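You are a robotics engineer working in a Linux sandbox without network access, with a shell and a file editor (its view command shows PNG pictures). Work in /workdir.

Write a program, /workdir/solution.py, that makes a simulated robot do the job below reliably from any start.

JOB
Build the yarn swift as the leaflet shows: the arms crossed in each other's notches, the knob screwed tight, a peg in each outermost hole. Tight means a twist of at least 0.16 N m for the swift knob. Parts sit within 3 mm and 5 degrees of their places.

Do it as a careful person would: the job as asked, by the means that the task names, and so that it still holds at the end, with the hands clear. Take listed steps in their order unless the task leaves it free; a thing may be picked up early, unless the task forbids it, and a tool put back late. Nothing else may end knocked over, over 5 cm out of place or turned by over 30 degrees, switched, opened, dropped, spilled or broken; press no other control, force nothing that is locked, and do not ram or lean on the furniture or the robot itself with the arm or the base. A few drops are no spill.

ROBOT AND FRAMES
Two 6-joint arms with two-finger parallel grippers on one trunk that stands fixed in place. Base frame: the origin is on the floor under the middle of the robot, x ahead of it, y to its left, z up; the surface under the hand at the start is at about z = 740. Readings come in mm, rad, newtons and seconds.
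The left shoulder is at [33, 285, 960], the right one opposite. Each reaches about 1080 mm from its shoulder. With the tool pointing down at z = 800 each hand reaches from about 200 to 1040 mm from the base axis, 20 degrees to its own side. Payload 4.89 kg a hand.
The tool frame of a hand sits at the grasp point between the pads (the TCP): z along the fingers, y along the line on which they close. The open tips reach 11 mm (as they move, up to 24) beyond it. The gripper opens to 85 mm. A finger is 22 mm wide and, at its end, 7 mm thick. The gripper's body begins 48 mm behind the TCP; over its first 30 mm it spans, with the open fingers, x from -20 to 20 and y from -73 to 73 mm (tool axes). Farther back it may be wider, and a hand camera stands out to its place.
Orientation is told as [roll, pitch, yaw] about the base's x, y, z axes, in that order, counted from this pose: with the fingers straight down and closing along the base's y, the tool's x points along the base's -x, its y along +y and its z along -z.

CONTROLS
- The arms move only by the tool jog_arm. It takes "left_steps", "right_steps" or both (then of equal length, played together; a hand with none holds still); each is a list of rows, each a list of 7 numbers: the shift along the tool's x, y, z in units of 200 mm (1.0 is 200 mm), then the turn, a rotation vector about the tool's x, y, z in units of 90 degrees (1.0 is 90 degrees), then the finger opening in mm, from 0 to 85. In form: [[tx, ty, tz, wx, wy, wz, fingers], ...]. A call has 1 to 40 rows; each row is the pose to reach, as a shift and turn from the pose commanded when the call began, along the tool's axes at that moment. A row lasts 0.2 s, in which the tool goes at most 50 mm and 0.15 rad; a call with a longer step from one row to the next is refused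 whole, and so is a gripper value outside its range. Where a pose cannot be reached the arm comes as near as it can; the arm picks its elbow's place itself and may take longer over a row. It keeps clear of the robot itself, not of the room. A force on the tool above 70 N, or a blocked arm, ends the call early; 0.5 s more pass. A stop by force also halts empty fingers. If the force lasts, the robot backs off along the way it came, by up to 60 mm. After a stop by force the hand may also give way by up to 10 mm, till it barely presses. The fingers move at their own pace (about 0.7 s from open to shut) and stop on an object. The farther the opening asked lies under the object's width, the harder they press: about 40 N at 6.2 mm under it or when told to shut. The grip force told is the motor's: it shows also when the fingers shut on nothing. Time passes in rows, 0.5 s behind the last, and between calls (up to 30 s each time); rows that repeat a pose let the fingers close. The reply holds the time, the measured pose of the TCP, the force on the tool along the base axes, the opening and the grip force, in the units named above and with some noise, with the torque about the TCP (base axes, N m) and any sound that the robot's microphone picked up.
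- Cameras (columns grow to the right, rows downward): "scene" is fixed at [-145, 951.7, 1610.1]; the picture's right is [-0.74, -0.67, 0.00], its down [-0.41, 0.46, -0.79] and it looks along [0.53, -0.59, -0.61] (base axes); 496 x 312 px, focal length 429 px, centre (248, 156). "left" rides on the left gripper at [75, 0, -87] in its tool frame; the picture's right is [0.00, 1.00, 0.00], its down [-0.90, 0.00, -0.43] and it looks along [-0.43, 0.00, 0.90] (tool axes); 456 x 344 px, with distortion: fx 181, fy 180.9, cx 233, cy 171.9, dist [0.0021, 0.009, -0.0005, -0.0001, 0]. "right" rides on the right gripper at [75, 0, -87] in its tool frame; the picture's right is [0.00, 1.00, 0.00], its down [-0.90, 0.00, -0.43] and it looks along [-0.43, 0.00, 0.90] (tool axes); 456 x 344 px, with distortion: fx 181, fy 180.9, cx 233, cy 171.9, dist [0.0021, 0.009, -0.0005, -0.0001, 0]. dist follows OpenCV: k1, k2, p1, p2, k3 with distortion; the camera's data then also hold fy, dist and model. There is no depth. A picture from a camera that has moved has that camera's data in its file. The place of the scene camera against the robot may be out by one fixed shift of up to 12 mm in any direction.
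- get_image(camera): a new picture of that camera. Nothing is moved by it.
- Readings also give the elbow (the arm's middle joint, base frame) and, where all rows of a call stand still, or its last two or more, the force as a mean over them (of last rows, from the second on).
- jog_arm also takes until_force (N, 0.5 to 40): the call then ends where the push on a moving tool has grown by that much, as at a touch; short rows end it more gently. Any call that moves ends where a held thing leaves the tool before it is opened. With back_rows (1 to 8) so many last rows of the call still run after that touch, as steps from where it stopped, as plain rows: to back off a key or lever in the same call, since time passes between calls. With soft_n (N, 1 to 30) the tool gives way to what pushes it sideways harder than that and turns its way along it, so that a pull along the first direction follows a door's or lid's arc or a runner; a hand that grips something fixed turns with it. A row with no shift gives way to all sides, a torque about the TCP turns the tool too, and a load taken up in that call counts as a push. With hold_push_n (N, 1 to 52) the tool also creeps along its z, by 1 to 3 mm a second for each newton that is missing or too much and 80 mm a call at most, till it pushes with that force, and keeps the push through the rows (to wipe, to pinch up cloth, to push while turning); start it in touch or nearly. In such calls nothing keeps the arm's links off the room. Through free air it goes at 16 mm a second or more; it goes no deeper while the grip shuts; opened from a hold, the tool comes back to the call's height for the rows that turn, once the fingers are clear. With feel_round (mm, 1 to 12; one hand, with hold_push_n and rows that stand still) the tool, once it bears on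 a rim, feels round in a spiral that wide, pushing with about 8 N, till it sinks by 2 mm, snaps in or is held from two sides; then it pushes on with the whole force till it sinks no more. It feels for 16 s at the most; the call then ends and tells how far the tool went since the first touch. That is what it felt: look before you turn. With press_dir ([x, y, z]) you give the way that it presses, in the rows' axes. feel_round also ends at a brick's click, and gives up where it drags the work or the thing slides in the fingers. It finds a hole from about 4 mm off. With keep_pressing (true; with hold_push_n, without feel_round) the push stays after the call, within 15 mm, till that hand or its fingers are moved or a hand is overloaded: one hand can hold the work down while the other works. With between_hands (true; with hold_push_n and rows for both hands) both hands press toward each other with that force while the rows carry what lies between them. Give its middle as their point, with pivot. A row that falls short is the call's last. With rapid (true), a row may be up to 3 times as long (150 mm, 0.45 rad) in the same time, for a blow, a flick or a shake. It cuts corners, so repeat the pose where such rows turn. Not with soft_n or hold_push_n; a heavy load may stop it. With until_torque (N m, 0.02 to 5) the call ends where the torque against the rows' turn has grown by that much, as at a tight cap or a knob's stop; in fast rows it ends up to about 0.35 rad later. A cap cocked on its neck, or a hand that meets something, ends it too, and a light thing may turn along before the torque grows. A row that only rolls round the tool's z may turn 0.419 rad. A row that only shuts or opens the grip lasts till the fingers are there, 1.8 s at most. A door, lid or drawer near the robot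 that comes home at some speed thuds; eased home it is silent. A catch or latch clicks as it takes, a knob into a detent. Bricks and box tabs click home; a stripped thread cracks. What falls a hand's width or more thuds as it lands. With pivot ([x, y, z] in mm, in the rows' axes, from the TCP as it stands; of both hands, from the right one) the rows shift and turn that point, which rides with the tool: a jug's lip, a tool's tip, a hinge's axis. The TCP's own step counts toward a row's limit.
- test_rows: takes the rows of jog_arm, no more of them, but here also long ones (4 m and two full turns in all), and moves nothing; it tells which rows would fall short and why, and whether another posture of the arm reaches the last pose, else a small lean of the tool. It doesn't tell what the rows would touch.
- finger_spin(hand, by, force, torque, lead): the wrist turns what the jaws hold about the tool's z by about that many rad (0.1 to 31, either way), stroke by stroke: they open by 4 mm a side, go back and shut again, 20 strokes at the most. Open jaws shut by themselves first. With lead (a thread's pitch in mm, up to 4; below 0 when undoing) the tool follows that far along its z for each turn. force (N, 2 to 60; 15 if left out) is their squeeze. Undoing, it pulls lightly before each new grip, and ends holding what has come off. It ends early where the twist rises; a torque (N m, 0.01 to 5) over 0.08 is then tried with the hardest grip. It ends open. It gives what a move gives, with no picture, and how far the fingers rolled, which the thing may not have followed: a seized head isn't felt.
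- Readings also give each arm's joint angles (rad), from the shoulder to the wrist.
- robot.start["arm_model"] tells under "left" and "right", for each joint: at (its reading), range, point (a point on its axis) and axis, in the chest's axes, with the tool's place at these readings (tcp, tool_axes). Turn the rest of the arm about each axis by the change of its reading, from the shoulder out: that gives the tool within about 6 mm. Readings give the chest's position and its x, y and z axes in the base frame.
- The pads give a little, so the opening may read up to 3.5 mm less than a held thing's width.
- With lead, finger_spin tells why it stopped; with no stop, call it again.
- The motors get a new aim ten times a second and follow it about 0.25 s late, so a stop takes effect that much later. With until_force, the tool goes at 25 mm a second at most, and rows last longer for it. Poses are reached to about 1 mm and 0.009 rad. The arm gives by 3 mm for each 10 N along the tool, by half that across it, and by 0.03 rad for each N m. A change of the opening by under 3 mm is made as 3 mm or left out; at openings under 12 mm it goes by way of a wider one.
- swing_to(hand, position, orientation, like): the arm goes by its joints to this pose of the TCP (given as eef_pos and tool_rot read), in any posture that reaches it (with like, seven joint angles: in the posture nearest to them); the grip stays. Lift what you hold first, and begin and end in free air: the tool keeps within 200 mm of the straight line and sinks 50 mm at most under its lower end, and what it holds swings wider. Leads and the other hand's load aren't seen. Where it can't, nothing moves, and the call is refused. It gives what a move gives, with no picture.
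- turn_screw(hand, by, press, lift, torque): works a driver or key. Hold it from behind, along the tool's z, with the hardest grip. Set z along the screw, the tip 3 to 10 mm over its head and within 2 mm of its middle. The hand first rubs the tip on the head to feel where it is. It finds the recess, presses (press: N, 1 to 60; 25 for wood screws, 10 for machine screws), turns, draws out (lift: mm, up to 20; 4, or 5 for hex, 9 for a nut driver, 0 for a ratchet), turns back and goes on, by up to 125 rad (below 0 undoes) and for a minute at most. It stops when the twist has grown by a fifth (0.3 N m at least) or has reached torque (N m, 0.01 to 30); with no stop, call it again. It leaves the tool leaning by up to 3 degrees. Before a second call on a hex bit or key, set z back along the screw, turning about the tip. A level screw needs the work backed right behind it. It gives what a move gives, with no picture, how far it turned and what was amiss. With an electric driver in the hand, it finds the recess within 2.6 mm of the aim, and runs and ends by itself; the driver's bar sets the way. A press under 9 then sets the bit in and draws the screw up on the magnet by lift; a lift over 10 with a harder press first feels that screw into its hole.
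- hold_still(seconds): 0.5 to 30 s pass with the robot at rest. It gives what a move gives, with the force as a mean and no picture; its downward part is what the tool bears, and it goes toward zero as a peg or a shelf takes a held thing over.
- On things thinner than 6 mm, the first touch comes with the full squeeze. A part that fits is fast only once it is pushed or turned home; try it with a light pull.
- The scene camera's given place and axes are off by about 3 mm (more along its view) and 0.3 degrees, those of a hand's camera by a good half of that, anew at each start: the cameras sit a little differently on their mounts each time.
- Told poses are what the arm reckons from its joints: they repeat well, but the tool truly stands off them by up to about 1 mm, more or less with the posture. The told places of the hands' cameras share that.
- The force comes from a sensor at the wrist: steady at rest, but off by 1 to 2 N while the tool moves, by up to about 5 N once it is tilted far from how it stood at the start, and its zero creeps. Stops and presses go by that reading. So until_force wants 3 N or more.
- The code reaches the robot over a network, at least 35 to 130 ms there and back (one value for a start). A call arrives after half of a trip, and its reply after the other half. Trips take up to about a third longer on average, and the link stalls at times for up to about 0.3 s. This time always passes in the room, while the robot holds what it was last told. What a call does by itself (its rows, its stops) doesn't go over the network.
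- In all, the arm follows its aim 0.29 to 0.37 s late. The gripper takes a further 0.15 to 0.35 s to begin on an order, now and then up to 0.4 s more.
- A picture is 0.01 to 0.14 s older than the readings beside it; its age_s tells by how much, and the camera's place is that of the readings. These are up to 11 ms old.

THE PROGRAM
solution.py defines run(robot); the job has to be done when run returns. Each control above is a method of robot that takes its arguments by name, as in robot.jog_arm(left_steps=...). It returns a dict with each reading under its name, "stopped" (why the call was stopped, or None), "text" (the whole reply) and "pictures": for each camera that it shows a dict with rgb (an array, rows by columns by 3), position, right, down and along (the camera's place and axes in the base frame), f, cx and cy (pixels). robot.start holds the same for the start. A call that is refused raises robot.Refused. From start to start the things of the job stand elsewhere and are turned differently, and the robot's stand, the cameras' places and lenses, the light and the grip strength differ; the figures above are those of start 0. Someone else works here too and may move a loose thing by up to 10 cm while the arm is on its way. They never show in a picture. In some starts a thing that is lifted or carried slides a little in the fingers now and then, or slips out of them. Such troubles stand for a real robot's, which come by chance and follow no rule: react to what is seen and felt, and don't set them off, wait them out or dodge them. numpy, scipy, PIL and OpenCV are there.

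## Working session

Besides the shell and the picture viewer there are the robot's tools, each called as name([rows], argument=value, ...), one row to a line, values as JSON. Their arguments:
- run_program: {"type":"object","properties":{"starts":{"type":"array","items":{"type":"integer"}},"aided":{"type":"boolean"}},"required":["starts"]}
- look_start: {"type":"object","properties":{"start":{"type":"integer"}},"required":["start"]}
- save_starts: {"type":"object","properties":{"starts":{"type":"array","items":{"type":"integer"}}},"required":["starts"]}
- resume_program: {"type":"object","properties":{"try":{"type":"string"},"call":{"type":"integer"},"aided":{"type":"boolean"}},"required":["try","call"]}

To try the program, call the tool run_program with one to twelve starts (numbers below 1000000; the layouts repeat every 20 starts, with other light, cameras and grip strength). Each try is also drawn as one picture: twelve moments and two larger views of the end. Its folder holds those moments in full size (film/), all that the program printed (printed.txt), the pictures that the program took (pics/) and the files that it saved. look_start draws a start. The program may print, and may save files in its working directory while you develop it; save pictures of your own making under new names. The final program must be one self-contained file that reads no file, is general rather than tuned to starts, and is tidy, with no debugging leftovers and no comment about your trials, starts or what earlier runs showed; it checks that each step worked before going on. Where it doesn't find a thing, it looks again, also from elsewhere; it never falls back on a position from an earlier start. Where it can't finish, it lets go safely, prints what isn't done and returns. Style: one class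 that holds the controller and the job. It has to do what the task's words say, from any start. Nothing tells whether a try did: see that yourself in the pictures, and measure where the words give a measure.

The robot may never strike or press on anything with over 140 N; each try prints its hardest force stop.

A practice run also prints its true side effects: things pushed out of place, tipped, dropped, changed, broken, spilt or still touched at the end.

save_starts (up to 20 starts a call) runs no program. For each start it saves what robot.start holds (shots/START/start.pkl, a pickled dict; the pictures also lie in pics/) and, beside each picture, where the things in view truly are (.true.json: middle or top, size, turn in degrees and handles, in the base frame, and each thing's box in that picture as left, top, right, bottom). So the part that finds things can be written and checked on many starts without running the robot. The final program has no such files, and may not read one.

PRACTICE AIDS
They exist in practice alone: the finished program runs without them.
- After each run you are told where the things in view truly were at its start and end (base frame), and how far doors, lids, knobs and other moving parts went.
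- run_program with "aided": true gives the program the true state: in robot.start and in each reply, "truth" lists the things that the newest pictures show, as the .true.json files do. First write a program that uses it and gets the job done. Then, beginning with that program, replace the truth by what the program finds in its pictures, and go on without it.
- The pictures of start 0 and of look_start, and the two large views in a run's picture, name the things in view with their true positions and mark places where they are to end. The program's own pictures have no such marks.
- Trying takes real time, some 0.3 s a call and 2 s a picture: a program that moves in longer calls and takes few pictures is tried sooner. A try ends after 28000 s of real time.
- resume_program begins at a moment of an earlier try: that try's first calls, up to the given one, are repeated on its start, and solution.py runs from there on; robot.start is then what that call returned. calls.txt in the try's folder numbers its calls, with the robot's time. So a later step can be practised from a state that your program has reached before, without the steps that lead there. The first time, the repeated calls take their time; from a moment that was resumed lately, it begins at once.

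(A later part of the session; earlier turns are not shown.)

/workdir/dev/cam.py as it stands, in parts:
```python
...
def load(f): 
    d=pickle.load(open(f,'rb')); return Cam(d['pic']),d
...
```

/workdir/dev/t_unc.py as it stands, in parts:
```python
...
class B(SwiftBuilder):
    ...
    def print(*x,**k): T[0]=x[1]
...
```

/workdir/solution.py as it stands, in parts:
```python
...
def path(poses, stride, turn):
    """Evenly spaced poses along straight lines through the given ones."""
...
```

View /workdir/dev/s1016.png

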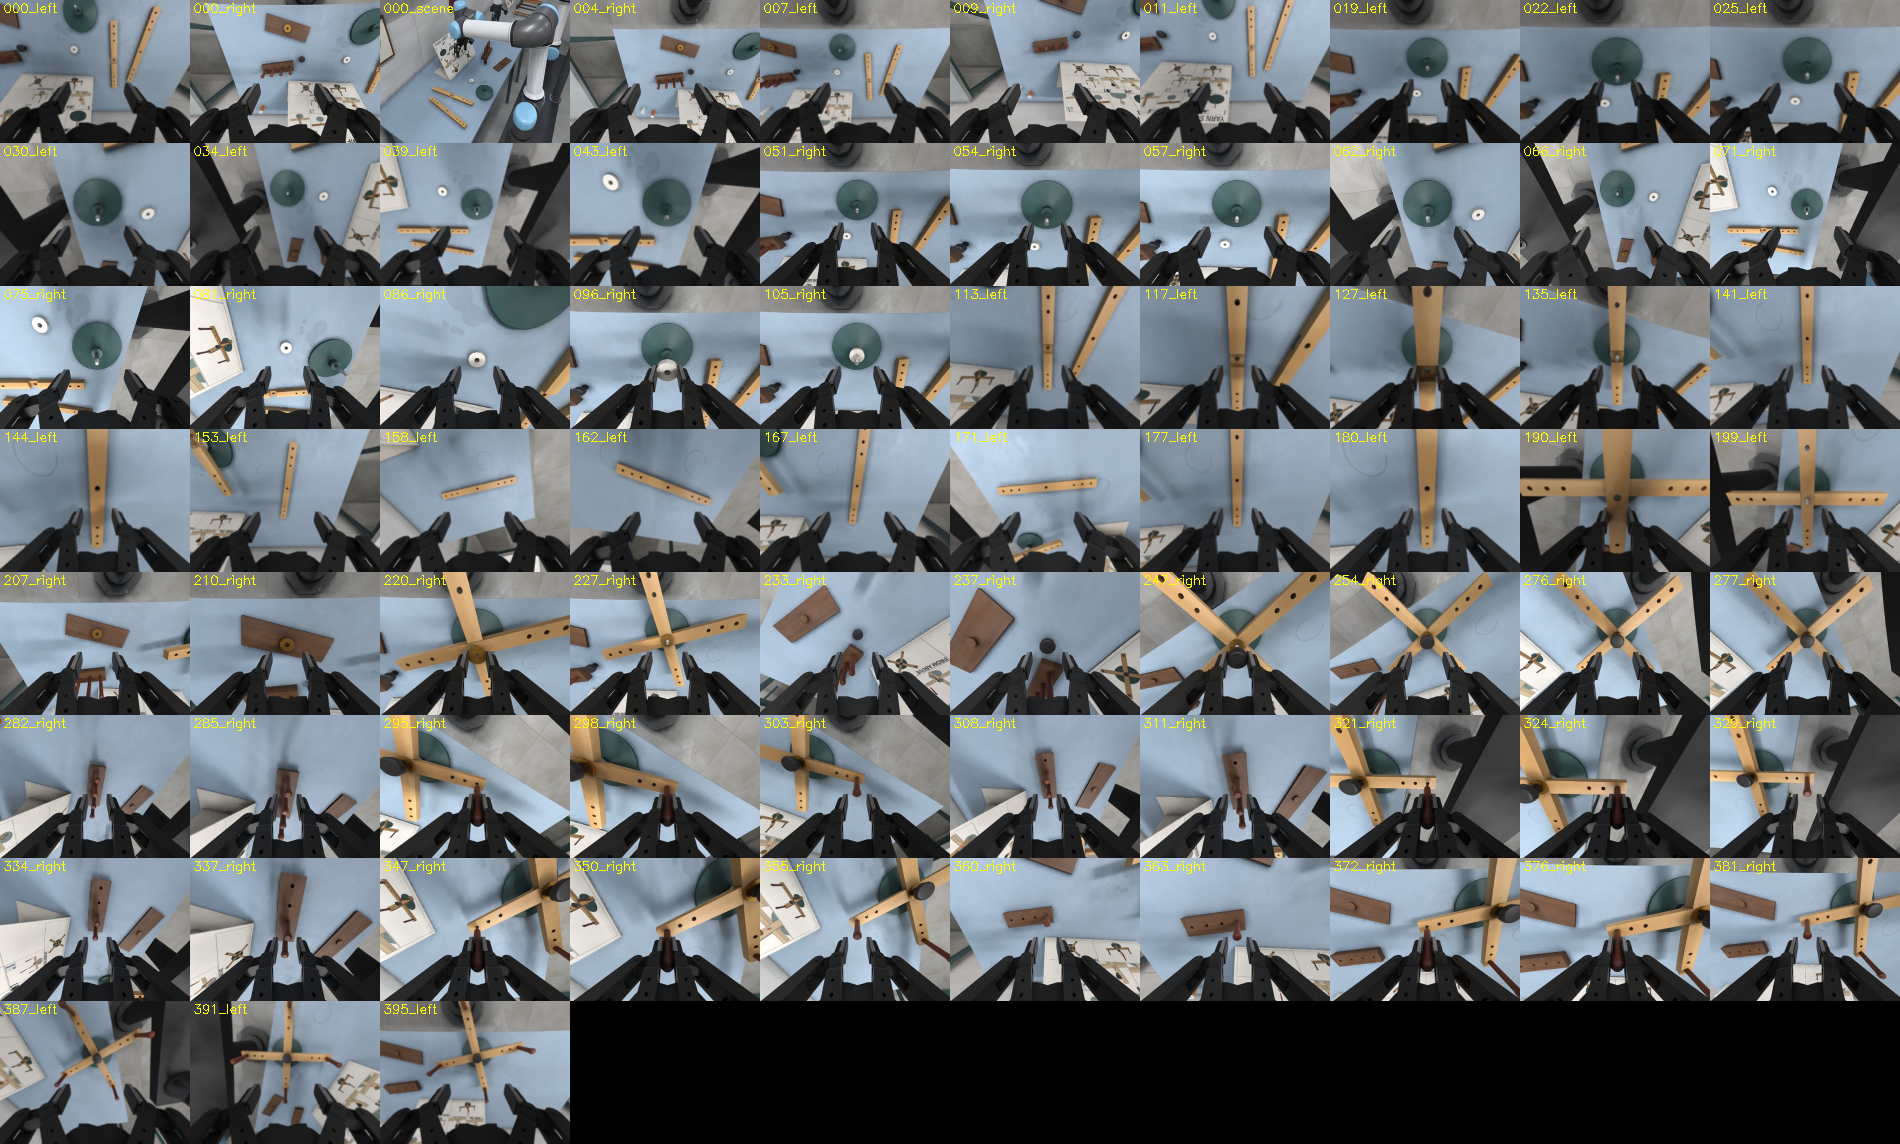

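View /workdir/dev/s1011.png

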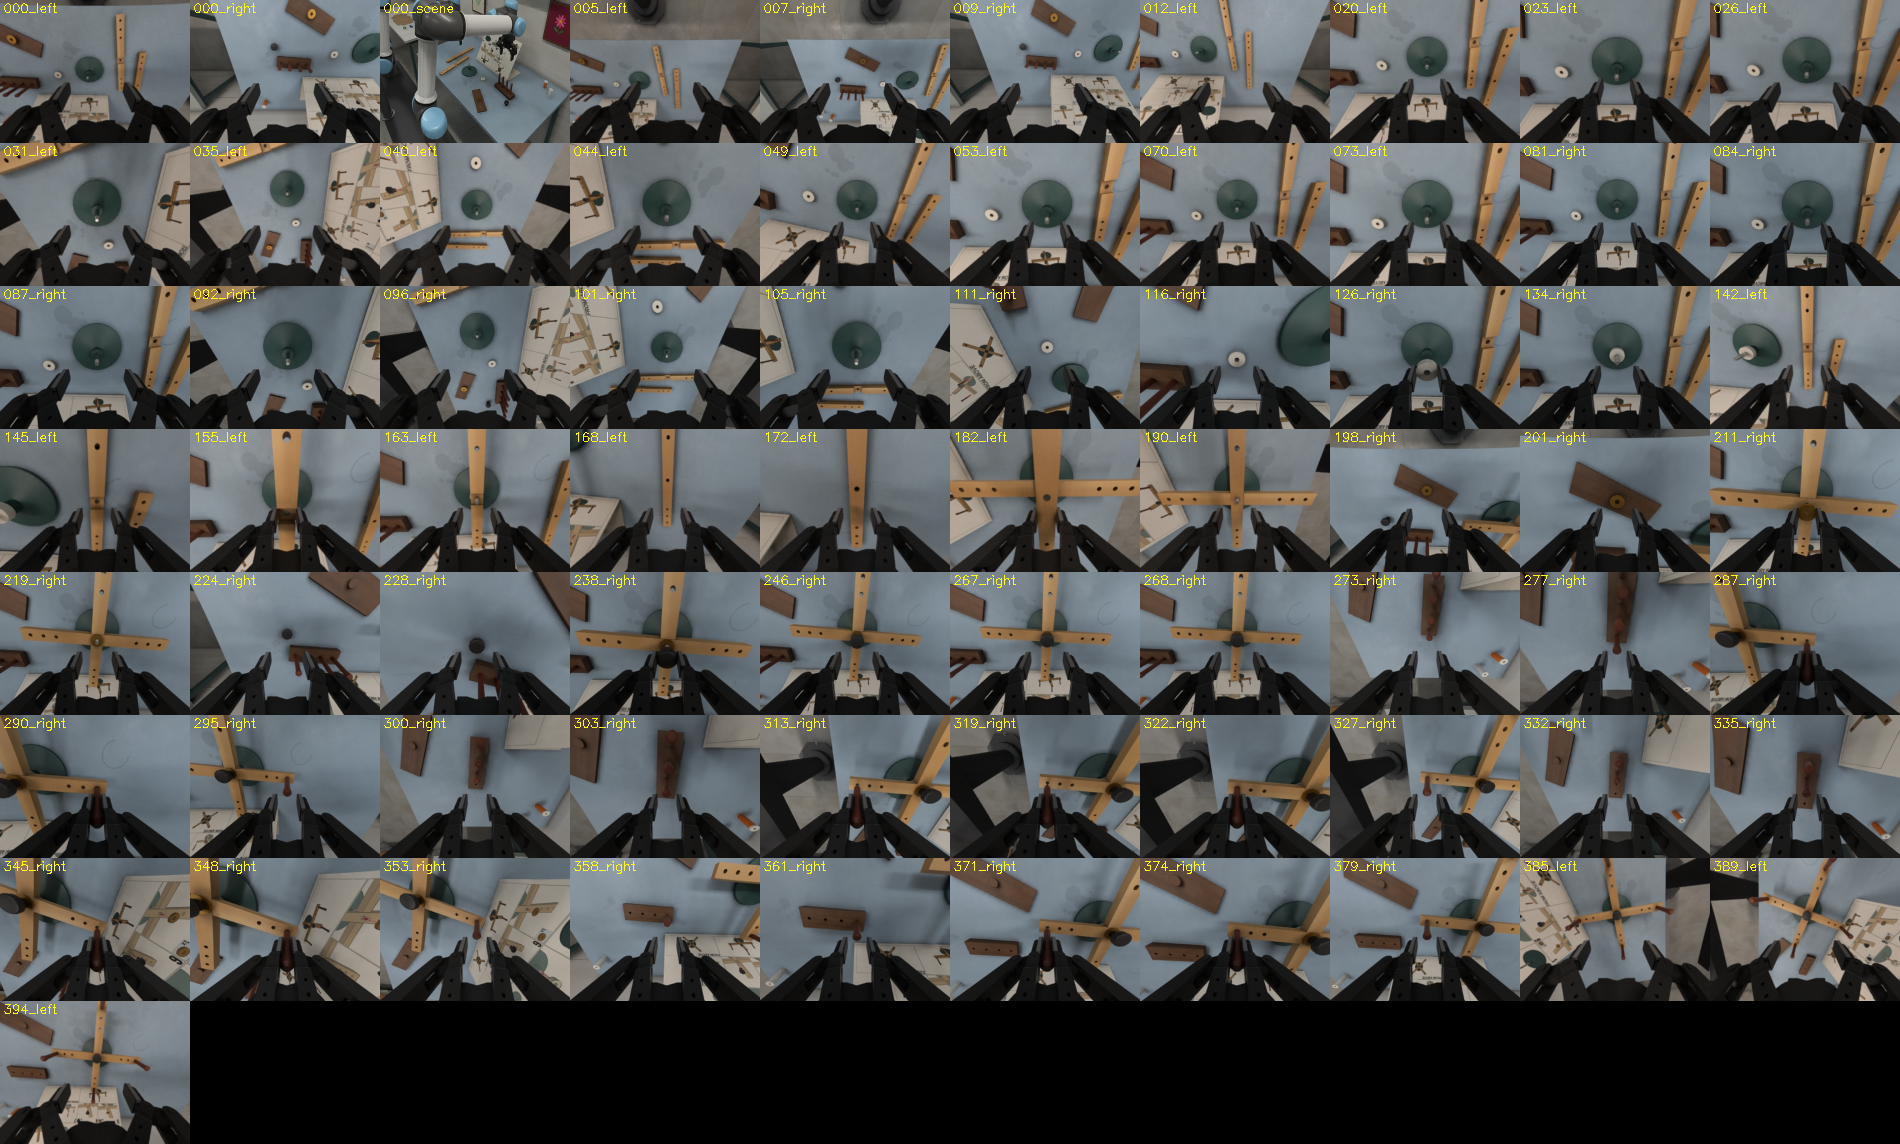

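View /workdir/runs/042_start1012/film.png

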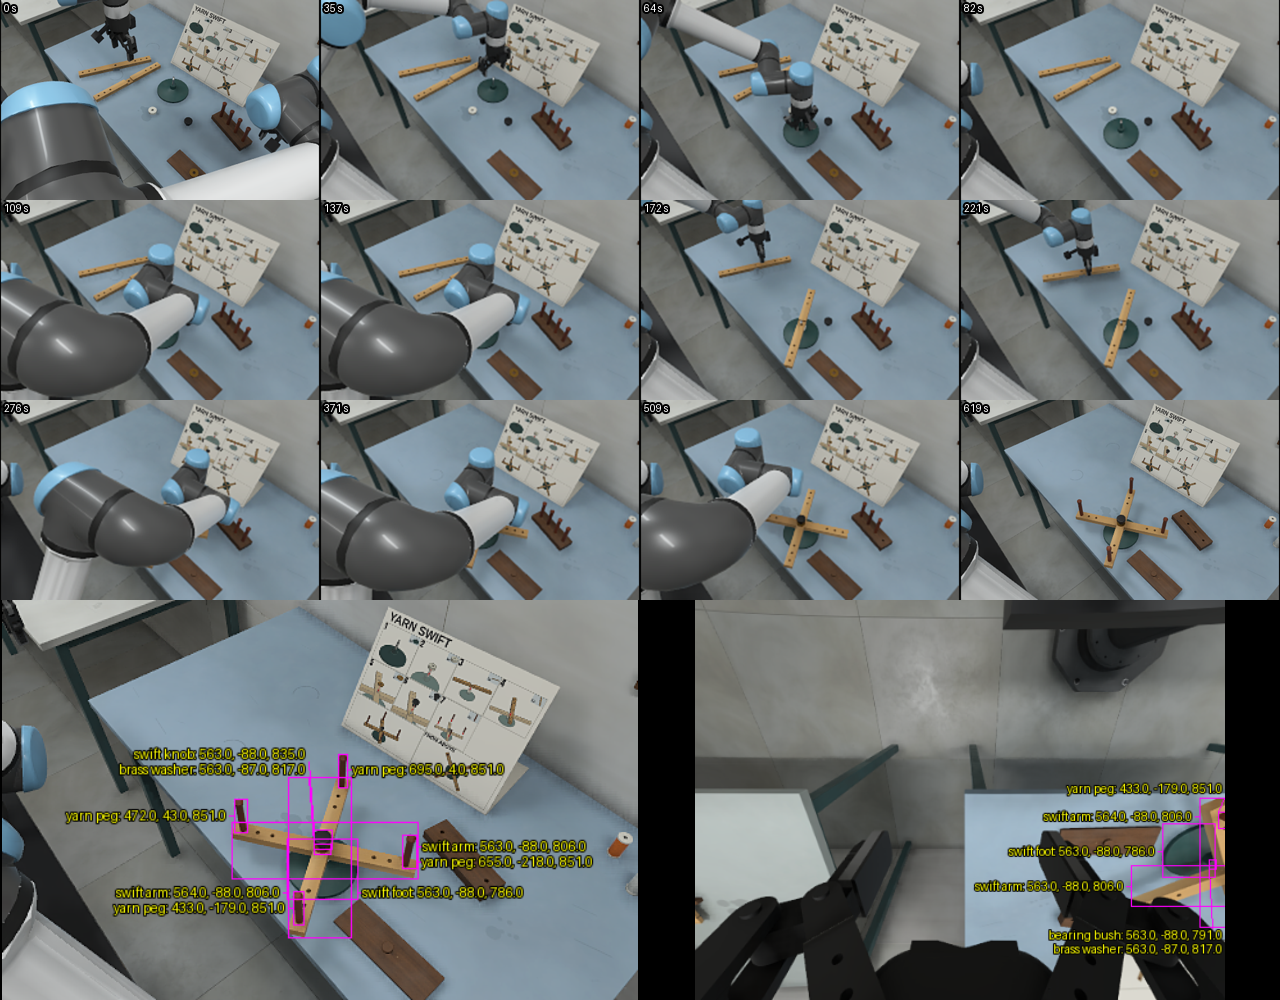

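```bash
cd /workdir && grep -n "def \|^class " solution.py | sed -n 1,200p; grep -n "open(\|truth\|pickle\|imwrite" solution.py
```

```text
40:def pose_of(position=(0, 0, 0), turn=(0, 0, 0)):
47:def level(x, y, z, yaw=0.0):
52:def place(pose, points):
57:def inverse(pose):
61:def turn_of(pose):
65:def yaw_of(pose):
69:def tilt_of(pose):
73:def wrapped(angle, period=2 * np.pi):
77:def ring(radius, z=0.0, x=0.0, count=48):
82:def lathe(*profile):
87:def lattice(xs, ys, zs):
91:def fingertip(opening):
96:def gripper_boxes(opening):
109:def project(view, points):
122:def sample(image, pixels):
128:def masked(view, pieces, pose):
138:def camera_pose(picture):
145:def make_view(picture, tool, mount, opening):
166:def likeness(colour, name):
173:def chart(views, colour, z, xs, ys):
186:def match(views, pattern, yaws, middle, span, z, cell=2.0):
208:def outline(view, shape, pose):
212:    def flat(points):
216:    def around(points):
219:    def walk(loop, spacing):
225:    def depth(steps, loop):
249:def find_edges(view, shape, pose, reach):
272:def misses(edges, pose):
277:def solve(residuals, weight, spread, guess, tolerance):
288:def fit(views, shape, pose, spread, reach=5, frame=None):
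298:    def moved(change):
301:    def residuals(change):
314:def best_fit(views, shape, poses, *options):
320:def round_pattern(colour, radius, z, inner=0.0):
325:def bar_pattern(colour, length, width, z):
332:def block_pattern(sockets):
341:def leaflet_pattern():
351:def slab(length, width, *heights):
356:def thing(colours=(), pieces=(), rims=(), holes=(), spacing=2.5, pattern=None, yaws=(0.0,), bulk=None,
370:def bore(radius, low, high, x=0.0):
374:def arm(web, offset):
417:def shape_of(name):
421:def notch_depth(view, pose):
431:def without_flank(view, pose):
437:def quarters_of(pose):
442:def skew_of(pose):
447:def rolled(pose, angle):
453:def trace_arm(views, rough):
476:def fit_arm(views, shape, rough):
493:def shows_peg(views, pose, if_hidden=False):
504:def resting(shape, where, tilt):
542:class Setback(Exception):
546:def usual_hand(name):
550:def other_hand(hand):
554:def spans(hand, places):
559:def strain(hand, places, margin=0):
565:def wrist_of(tool):
570:def crowding(room):
575:def twisting(tools):
581:def downward(x, y, z, yaw=0.0, pitch=0.0):
586:def raised(pose, height):
590:def at_least(pose, z):
595:def descent(pose):
600:def distance(one, other):
604:def angle_between(one, other):
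608:def unlikeness(one, other):
612:def lean_of(name, held):
617:def arm_grasp(quarters, offset, flip):
624:def proper_offset(name, quarters):
629:def misplacement(name, held):
636:def well_held(name, held):
643:def between(start, end, share):
650:def path(poses, stride, turn):
661:def middle_of(name, pose):
665:def bulk_of(poses):
670:def gap(points, pose, boxes):
677:def tips_height(tool, width):
681:def lifted_clear(tool, width, floor):
688:def grasps(name, pose):
709:def awkwardness(name, pose, tools):
720:class SwiftBuilder:
723:    def __init__(self, robot):
742:    def measured(self, hand):
747:    def rows(self, hand, poses):
758:    def move(self, hand, *poses, opening=None, stride=45, **options):
774:    def holds(self, hand, name):
780:    def check_hold(self, hand):
787:    def feel(self, hand, pose, force):
792:    def follows(self, hand, poses):
797:    def reaches(self, hand, pose, above=0):
808:    def obstacles(self, *ignored):
811:    def clearance(self, hand, poses, points, opening=None):
823:    def rooms(self, hand, poses, points, opening=None):
826:    def headroom(self, hand, pose):
832:    def route(self, hand, goal):
854:    def travel(self, hand, goal, opening=None):
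859:    def park(self, hand):
864:    def make_way(self, hand):
867:    def choose(self, hand, poses, points, above, costs=0.0, opening=None):
878:    def look(self, hand):
882:    def without(self, view, names):
887:    def survey(self, rows=(430, 640), height=1100):
898:    def circle(self, hand, x, y, stations):
909:    def inset(self, points):
913:    def spot(self, views, name, middle, span, z=TABLE, avoid=(), false_leads=()):
931:    def take_stock(self):
957:    def socket(self, peg):
960:    def in_block(self):
965:    def note(self, name, pose):
977:    def in_front_of(self, name, z):
985:    def measure(self, view, name):
1005:    def afloat(self, name, pose):
1011:    def leads(self, views, name, heights, *area, **options):
1019:    def identify(self, views, name, near):
1041:    def follow_leads(self, views, name, area, count, least):
1056:    def search(self, name):
1079:    def nearest_hand(self, xy):
1083:    def calibrate(self, hand):
1094:        def mount(change):
1097:        def residuals(change):
1113:    def find_foot(self, view):
1122:    def find_arm(self, view, name):
1139:    def mounted_arms(self):
1142:    def swing(self, turn):
1147:    def cross(self, turn=0.0):
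1151:    def check_load(self, hand):
1167:    def beside(self, name, *ignored):
1172:    def rated_grasps(self, name):
1178:    def prospects(self, name):
1184:    def hand_for(self, name):
1195:    def locate(self, hand, name):
1226:    def uncover(self, hand, name):
1233:        def merit(turn):
1239:    def roll_out(self, hand, peg):
1258:    def take_off(self, name):
1265:    def turn_cross(self, hand, merit):
1296:    def grip(self, hand, name, pose, grasp):
1312:    def pick(self, hand, name):
1323:    def draw_out(self, hand):
1334:    def pass_over(self, giver):
1349:    def release(self, hand):
1355:    def free_room(self, sites, *ignored):
1359:    def resting_place(self, hand, tilt):
1380:    def put_down(self, hand):
1398:    def plan(self, movable):
1407:        def nearness(name, margin, direction):
1415:        def bar_cost(direction):
1430:    def stand_foot(self):
1446:    def hole(self, carrier, side):
1450:    def seat(self, name):
1457:    def carrier(self, name):
1461:    def find_swift(self, hand, view, arm):
1475:    def seatings(self, name, held):
1482:    def hiding(self, tool):
1487:    def insert(self, hand):
1520:    def in_hole(self, hand, peg):
1529:    def count_pegs(self):
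1547:    def sits(self, hand, name, height=None):
1566:    def recover(self, name):
1576:    def add(self, name, again):
1597:    def tighten(self):
1627:    def do(self, step, again):
1650:    def next_step(self):
1653:    def attempt(self, action, *arguments):
1661:    def lower_load(self, hand):
1666:    def withdraw(self, hand):
1674:    def build(self):
1687:def run(robot):
```

```bash
cd /workdir && python3 - <<'E'
import glob,os
for s,a in [(1016,144),(1010,143),(1012,171),(1013,117),(1017,116),(1017,211),(1014,326),(1015,None)]:
    d=f'runs/042_start{s}'
    calls=[l.split() for l in open(d+'/calls.txt')]
    pics=sorted(os.path.basename(f) for f in glob.glob(d+'/pics/*.png'))[3:]
    gi=[i for i,c in enumerate(calls) if c[3]=='get_image']
    if a is None:
        k=[i for i,p in enumerate(pics) if 'left' in p and int(p[:3])>130][1]
    else:
        k=[i for i,p in enumerate(pics) if int(p[:3])==a][0]
    seg=calls[gi[k]:gi[k+1]+1]
    print(s,pics[k],pics[k+1],' '.join(f'{c[3][:3]}@{c[1]}' for c in seg))
E
sed -n 1195,1225p solution.py; sed -n 1296,1322p solution.py; sed -n 1566,1688p solution.py
```

```text
1016 144_left.png 153_left.png get@138.9 jog@140.2 jog@143.1 jog@145.2 jog@146.8 tes@146.9 tes@147.0 jog@149.5 get@149.6
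1010 143_left.png 156_left.png get@139.9 jog@141.2 jog@143.9 jog@145.8 jog@147.4 tes@147.4 tes@147.5 tes@147.7 jog@148.9 tes@148.9 tes@149.0 jog@150.9 get@150.9
1012 171_left.png 185_left.png get@171.1 jog@172.2 jog@175.1 jog@177.0 jog@178.4 tes@178.5 tes@178.6 tes@179.0 jog@181.2 tes@181.3 tes@181.4 jog@183.8 get@183.9
1013 117_left.png 131_left.png get@116.2 jog@117.4 jog@120.1 jog@122.2 jog@123.7 tes@123.8 tes@124.0 tes@124.2 jog@126.3 tes@126.5 tes@126.6 jog@129.3 get@129.4
1017 116_right.png 127_right.png get@115.0 jog@116.2 jog@119.3 jog@121.1 jog@123.0 jog@124.4 tes@124.5 tes@124.6 jog@129.0 get@129.1
1017 211_left.png 224_left.png get@214.7 jog@216.0 jog@218.9 jog@220.5 jog@222.1 tes@222.2 tes@222.3 tes@222.5 jog@224.3 tes@224.4 tes@224.5 jog@227.3 get@227.4
1014 326_right.png 334_right.png get@198.9 jog@200.2 jog@202.9 jog@204.3 tes@204.4 tes@204.6 jog@206.9 get@207.1
1015 139_left.png 142_left.png get@139.7 tes@139.9 jog@141.3 get@141.4
    def locate(self, hand, name):
        """Measures a thing from above and then from close by. Returns the grasp that the hand ends over."""
        width, confirmed = shape_of(name).width, False
        for _ in range(7):
            sought = "block" if name in self.in_block() else name
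            for close, height in enumerate((OVERHEAD, 75 if name == "foot" else 62 if sought == "block" else 45)):
                before = self.at[name]
                tools, costs = self.rated_grasps(name)
                grasp, room = self.choose(hand, tools, self.beside(name), OVERHEAD, costs, width + TIGHT_PLAY)
                if close and (room < 6 or not well_held(name, inverse(grasp) @ before)) and self.uncover(hand, name):
                    break
                trapped = close and room < 1 and name == "washer" and "upper" in self.done
                if trapped and self.prospects(name)[2].max() > 1:
                    self.take_off("upper")
                    break
                if close and room < 0 and name in PEGS and self.roll_out(hand, name):
                    break
                if close and room < -5:
                    self.astray.add(name)
                    raise Setback(f"there is no room to grasp the {name}")
                self.travel(hand, raised(grasp, height), width + (WIDE_PLAY if room > 10 else TIGHT_PLAY))
                if not self.measure(self.look(hand), sought) and not confirmed:
                    self.search(sought)
                    confirmed = np.linalg.norm(middle_of(name, self.at[name]) - middle_of(name, before)) < 4
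                    break
            else:
                shift = (self.at[name] - before)[:3, 3]
                if np.linalg.norm(shift[:2]) < 5:
                    return min(grasps(name, self.at[name]), key=lambda tool: unlikeness(tool, pose_of(shift) @ grasp))
        raise Setback(f"the {name} could not be got at")

    def grip(self, hand, name, pose, grasp):
        """Feels its way into a grasp on a thing at a pose and shuts the fingers. Returns whether they hold it."""
        start, opening = self.aim[hand], self.opening[hand]
        if self.feel(hand, grasp, 6) < 3:
            self.move(hand, opening=0)
            held = inverse(grasp) @ pose
            held[::2, 3] = (inverse(self.measured(hand)) @ pose)[::2, 3]
            if name in ARMS and abs(skew_of(DOWN @ held)) <= SLIGHT_SKEW:
                held = rolled(held, -skew_of(DOWN @ held))
            if self.holds(hand, name):
                self.load[hand] = Record(name=name, pose=held, width=self.reading[hand + "_opening"] + 1, quality=1.0)
                return True
            self.move(hand, opening=opening)
        self.move(hand, start)
        return False

    def pick(self, hand, name):
        grasp = self.locate(hand, name)
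        self.move(hand, raised(grasp, self.aim[hand][2, 3] - grasp[2, 3]))
        if not self.grip(hand, name, self.at[name], grasp):
            self.astray.add(name)
            self.failed_grasps.append(grasp)
            raise Setback(f"the fingers did not get hold of the {name}")
        del self.at[name]
        self.move(hand, raised(self.aim[hand], 24), stride=8)
        self.draw_out(hand)

    def recover(self, name):
        """Finds a part that has gone astray. Returns whether it has fallen right onto its seat."""
        with suppress(Setback):
            if np.linalg.norm((self.at[name] - self.seat(name))[:2, 3]) < 12 and self.sits(usual_hand(name), name):
                return True
        if "foot" in self.astray:
            self.search("foot")
        self.search(name)
        return distance(self.at[name], self.seat(name)) < 4 and self.sits(usual_hand(name), name)

    def add(self, name, again):
        """Fetches a part and puts it on its seat."""
        if name in self.astray and self.recover(name):
            return
        if name == "lower":
            self.plan(movable=False)
        hand = self.hand_for(name)
        if name in PEGS:
            self.turn_cross(hand, lambda turn: -strain(hand, (self.swing(turn) @ self.seat(name))[:2, 3], 30 * again))
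        self.pick(hand, name)
        while name in ARMS and quarters_of(DOWN @ self.load[hand].pose) and well_held(name, self.load[hand].pose):
            self.pass_over(hand)
            hand = other_hand(hand)
        if name != self.next_step() or not well_held(name, self.load[hand].pose):
            raise Setback(f"the {name} has to be laid down first")
        self.insert(hand)
        self.release(hand)
        if not self.sits(hand, name):
            self.astray.add(name)
            raise Setback(f"the {name} does not sit on its seat")

    def tighten(self):
        """Screws the knob down till the twist rises, and checks that it has gone home."""
        hand, shape = "right", SHAPES["knob"]
        x, y, z = self.at["knob"][:3, 3]
        grip = shape.hold[2] + shape.depth
        self.travel(hand, downward(x, y, z + grip + 40), shape.width + WIDE_PLAY)
        self.feel(hand, downward(x, y, z + grip), 6)
        spun = 0.0
        while spun < 50:
            self.reading = self.robot.finger_spin(hand=hand, by=8.4 if spun < 30 else 4.2, force=15,
                                                  torque=KNOB_TORQUE, lead=THREAD_PITCH)
            self.aim[hand], self.opening[hand] = self.measured(hand), self.reading[hand + "_opening"]
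            spun += self.reading["fingers rolled"]
            reason = self.reading["stopped"] or ""
            if reason:
                break
            height = max(z - spun * THREAD_PITCH / (2 * np.pi), TABLE + KNOB_HOME)
            self.move(hand, downward(x, y, height + grip, yaw_of(self.aim[hand])))
        self.move(hand, opening=shape.width + WIDE_PLAY)
        self.move(hand, raised(self.aim[hand], 65))
        if not self.sits(hand, "knob", KNOB_HOME):
            if not self.sits(hand, "knob", (KNOB_HOME + SEATS["knob"]) / 2 + 1):
                self.done.remove("knob")
                self.astray.add("knob")
            raise Setback("the knob has not gone home")
        if "torque asked" not in reason:
            raise Setback("the knob is not tight")
        self.find_swift(hand, self.look(hand), "upper")
        self.holes = dict(zip(PEGS, sorted(HOLES, key=lambda hole: -distance(self.hole(*hole), self.at["block"]))))

    def do(self, step, again):
        """Takes one step, after clearing up what an attempt that failed has left."""
        for hand in HANDS:
            if self.load[hand]:
                self.put_down(hand)
            if tilt_of(self.aim[hand] @ DOWN) > 0.3:
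                self.attempt(self.park, hand)
        if self.clutter is None:
            self.take_stock()
        if "foot" in self.astray:
            self.search("foot")
        if step == "last look" or step in PEGS and again:
            self.count_pegs()
            if step != self.next_step():
                return
        if step == "foot":
            self.stand_foot()
        elif step == "tightening":
            self.tighten()
        elif step != "last look":
            self.add(step, again)
        self.done.add(step)

    def next_step(self):
        return next((step for step in STEPS if step not in self.done), None)

    def attempt(self, action, *arguments):
        """Carries out an action. Returns what went wrong, or None."""
        try:
            action(*arguments)
        except (Setback, self.robot.Refused, ValueError, cv2.error) as trouble:
            return trouble
        return None

    def lower_load(self, hand):
        """Sets the load down on whatever is under it."""
        self.feel(hand, raised(self.aim[hand], -self.headroom(hand, self.aim[hand])), 4)
        self.release(hand)

    def withdraw(self, hand):
        """Lays down what the hand holds and takes the hand clear of the work."""
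        for way in (self.put_down, self.lower_load):
            if self.load[hand]:
                self.attempt(way, hand)
        if self.attempt(self.park, hand):
            self.attempt(self.move, hand, at_least(self.aim[hand], 1040))

    def build(self):
        """Takes the steps in their order, each till it has worked or has been tried often enough."""
        tries, trouble = [], None
        while (step := self.next_step()) and tries.count(step) < TRIES:
            trouble = self.attempt(self.do, step, step in tries) or trouble
            tries.append(step)
        for hand in HANDS:
            self.withdraw(hand)
        if step:
            print("Stopped:", trouble or "the pegs do not stay in")
            print("Not done:", ", ".join(step for step in STEPS if step not in self.done))


def run(robot):
    SwiftBuilder(robot).build()
```

```bash
cd /workdir && python3 - <<'E'
import glob,os,json,numpy as np
# a search starts with a picture from high up, right after a close look at a part or the hub
for d in sorted(glob.glob('runs/04[12]_start*')):
    calls=[l.split() for l in open(d+'/calls.txt')]
    pics=sorted(glob.glob(d+'/pics/*.png'))[3:]
    gi=[i for i,c in enumerate(calls) if c[3]=='get_image']
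    z=[]
    for p in pics:
        j=json.load(open(p[:-4]+'.json')) if os.path.exists(p[:-4]+'.json') else {}
        z.append(j.get('position',[0,0,0])[2])
    out=[]
    for k in range(10,len(pics)-3):
        if z[k]>1060 and z[k-1]<1000:
            seg=calls[gi[k-1]:gi[k]+1]
            out.append(f"{os.path.basename(pics[k])[:-4]} z{z[k]:.0f} "+''.join(c[3][0] for c in seg))
    print(d[-4:],out)
E
```

```text
1000 ['095_right z1077 gttjg']
1001 ['096_right z1078 gttjg']
1002 ['096_right z1078 gttjg']
1003 ['065_left z1107 gjjjjtttjttjg', '135_right z1077 gttjg', '163_right z1107 gjjjjttjg']
1004 ['062_left z1108 gjjjjttjg', '134_right z1077 gttjg']
1005 ['067_right z1078 gttjg']
1006 ['067_right z1077 gttjg']
1007 ['097_right z1078 gttjg']
1008 ['066_right z1078 gttjg']
1009 ['098_right z1078 gttjg', '155_left z1107 gjjjjttjg', '258_right z1107 gttjg']
1010 ['095_right z1078 gttjg', '156_left z1107 gjjjjtttjttjg']
1011 ['096_right z1077 gttjg']
1012 ['096_right z1077 gttjg', '185_left z1107 gjjjjtttjttjg']
1013 ['066_right z1077 gttjg', '131_left z1107 gjjjjtttjttjg', '199_left z1108 gjjjjttjtjjjjjtjtjtjjjjjtjttjjjjttjg']
1014 ['066_right z1077 gttjg', '334_right z1110 gjjjttjg']
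1015 ['066_right z1077 gttjg']
1016 ['066_right z1078 gttjg', '153_left z1108 gjjjjttjg']
1017 ['097_right z1078 gttjg', '127_right z1108 gjjjjjttjg', '224_left z1108 gjjjjtttjttjg']
1018 ['066_right z1077 gttjg']
1019 ['066_right z1077 gttjg']
```

View /workdir/dev/s1003.png

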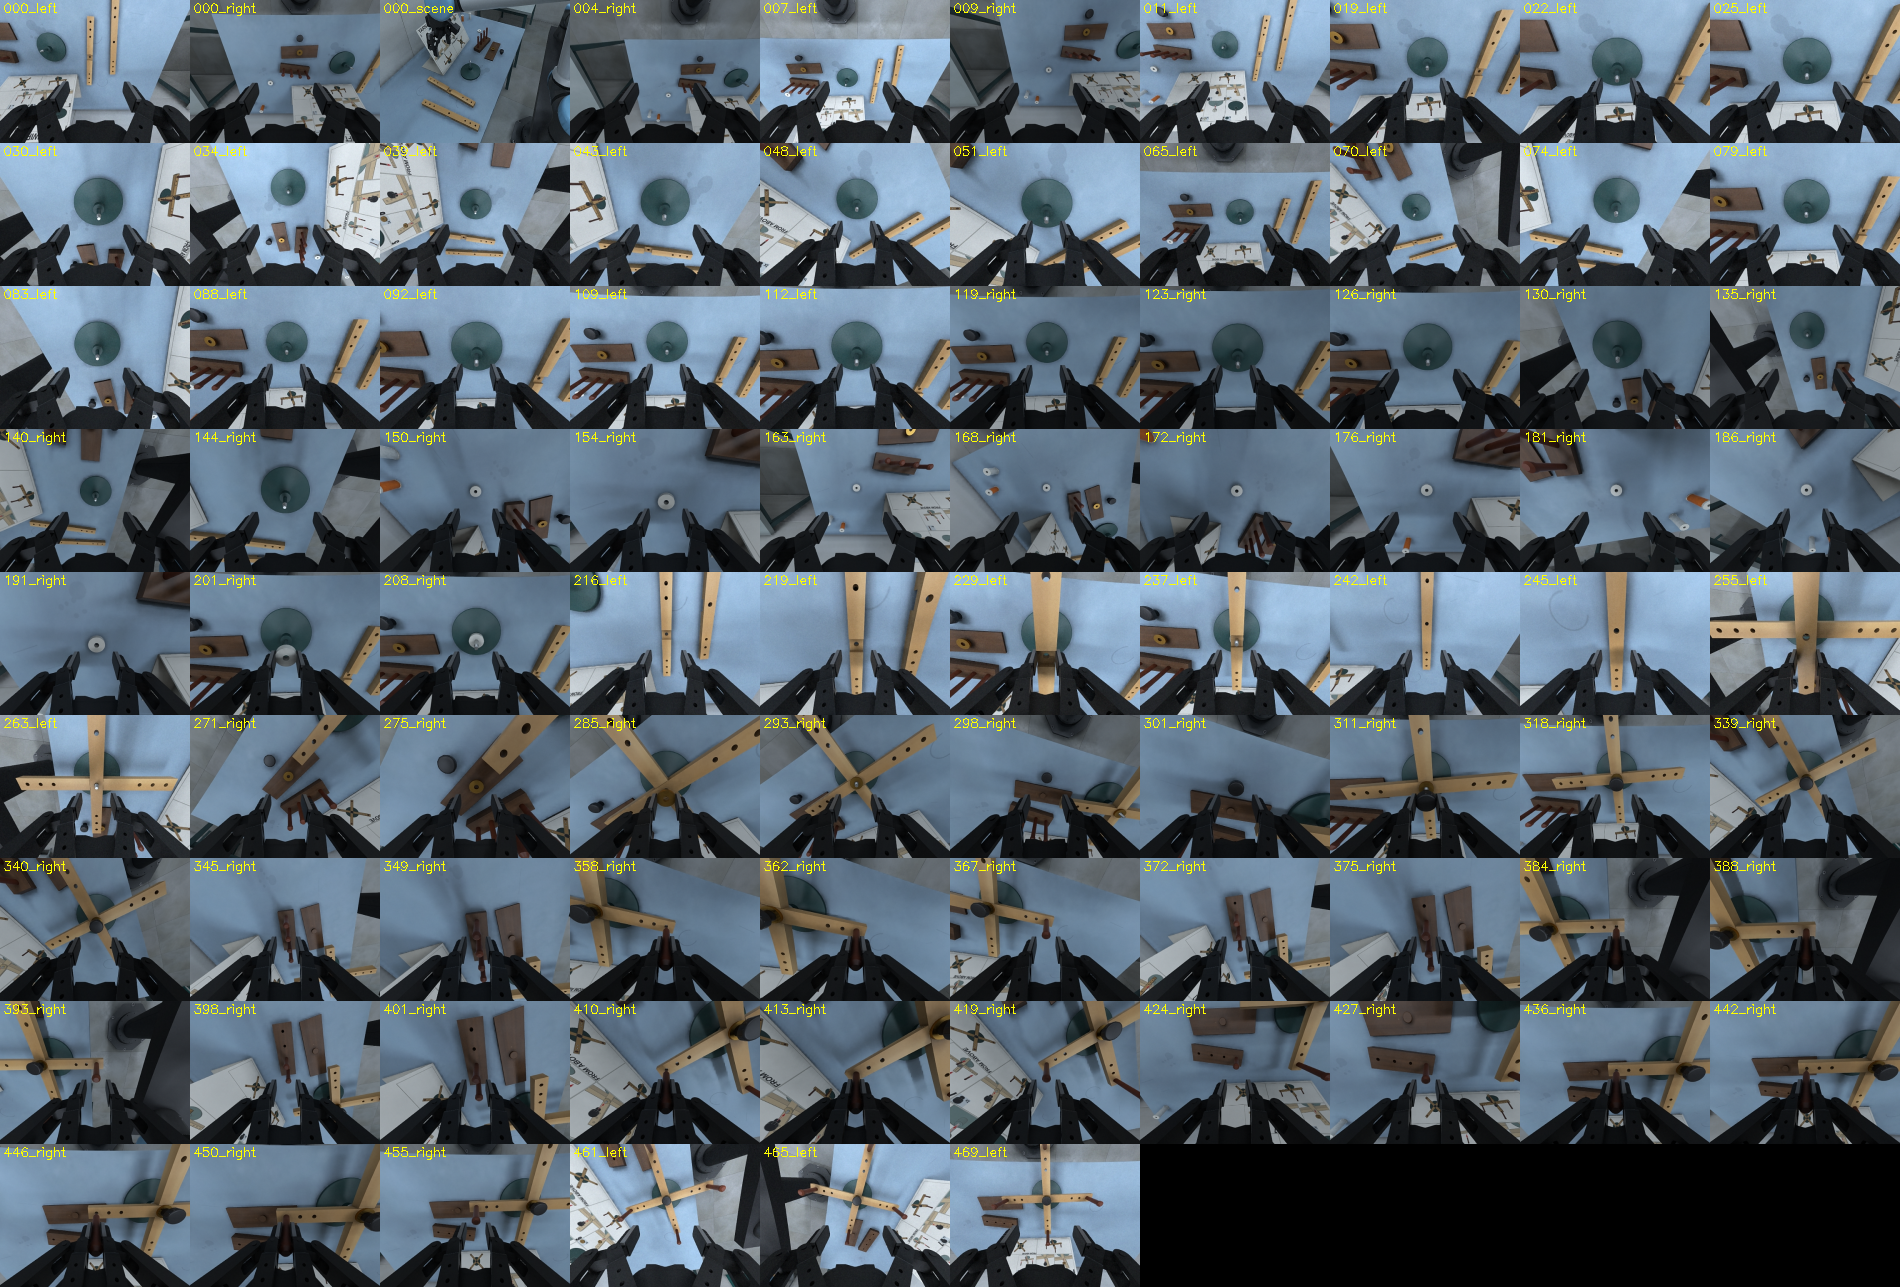

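View /workdir/dev/s1009.png

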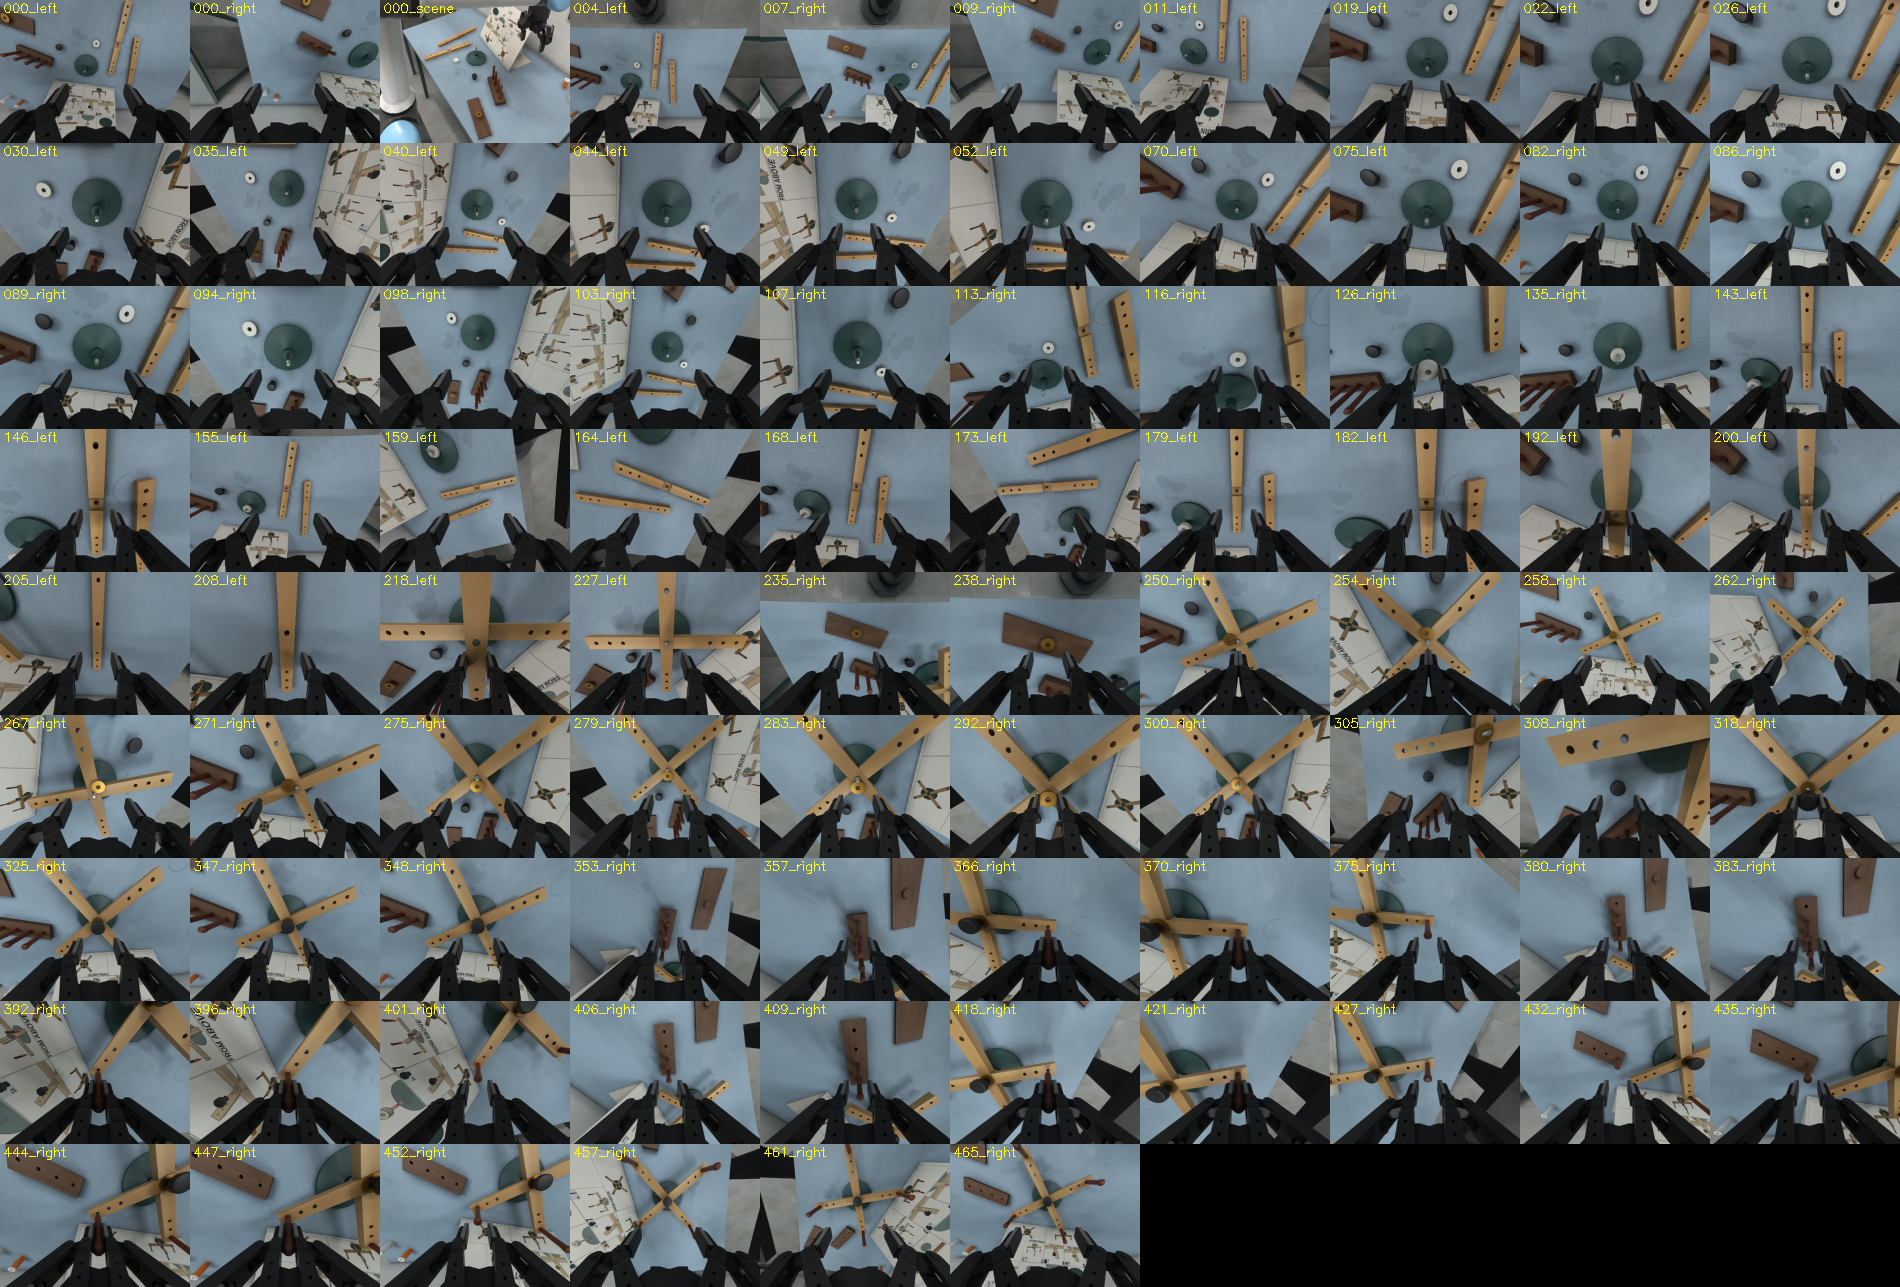

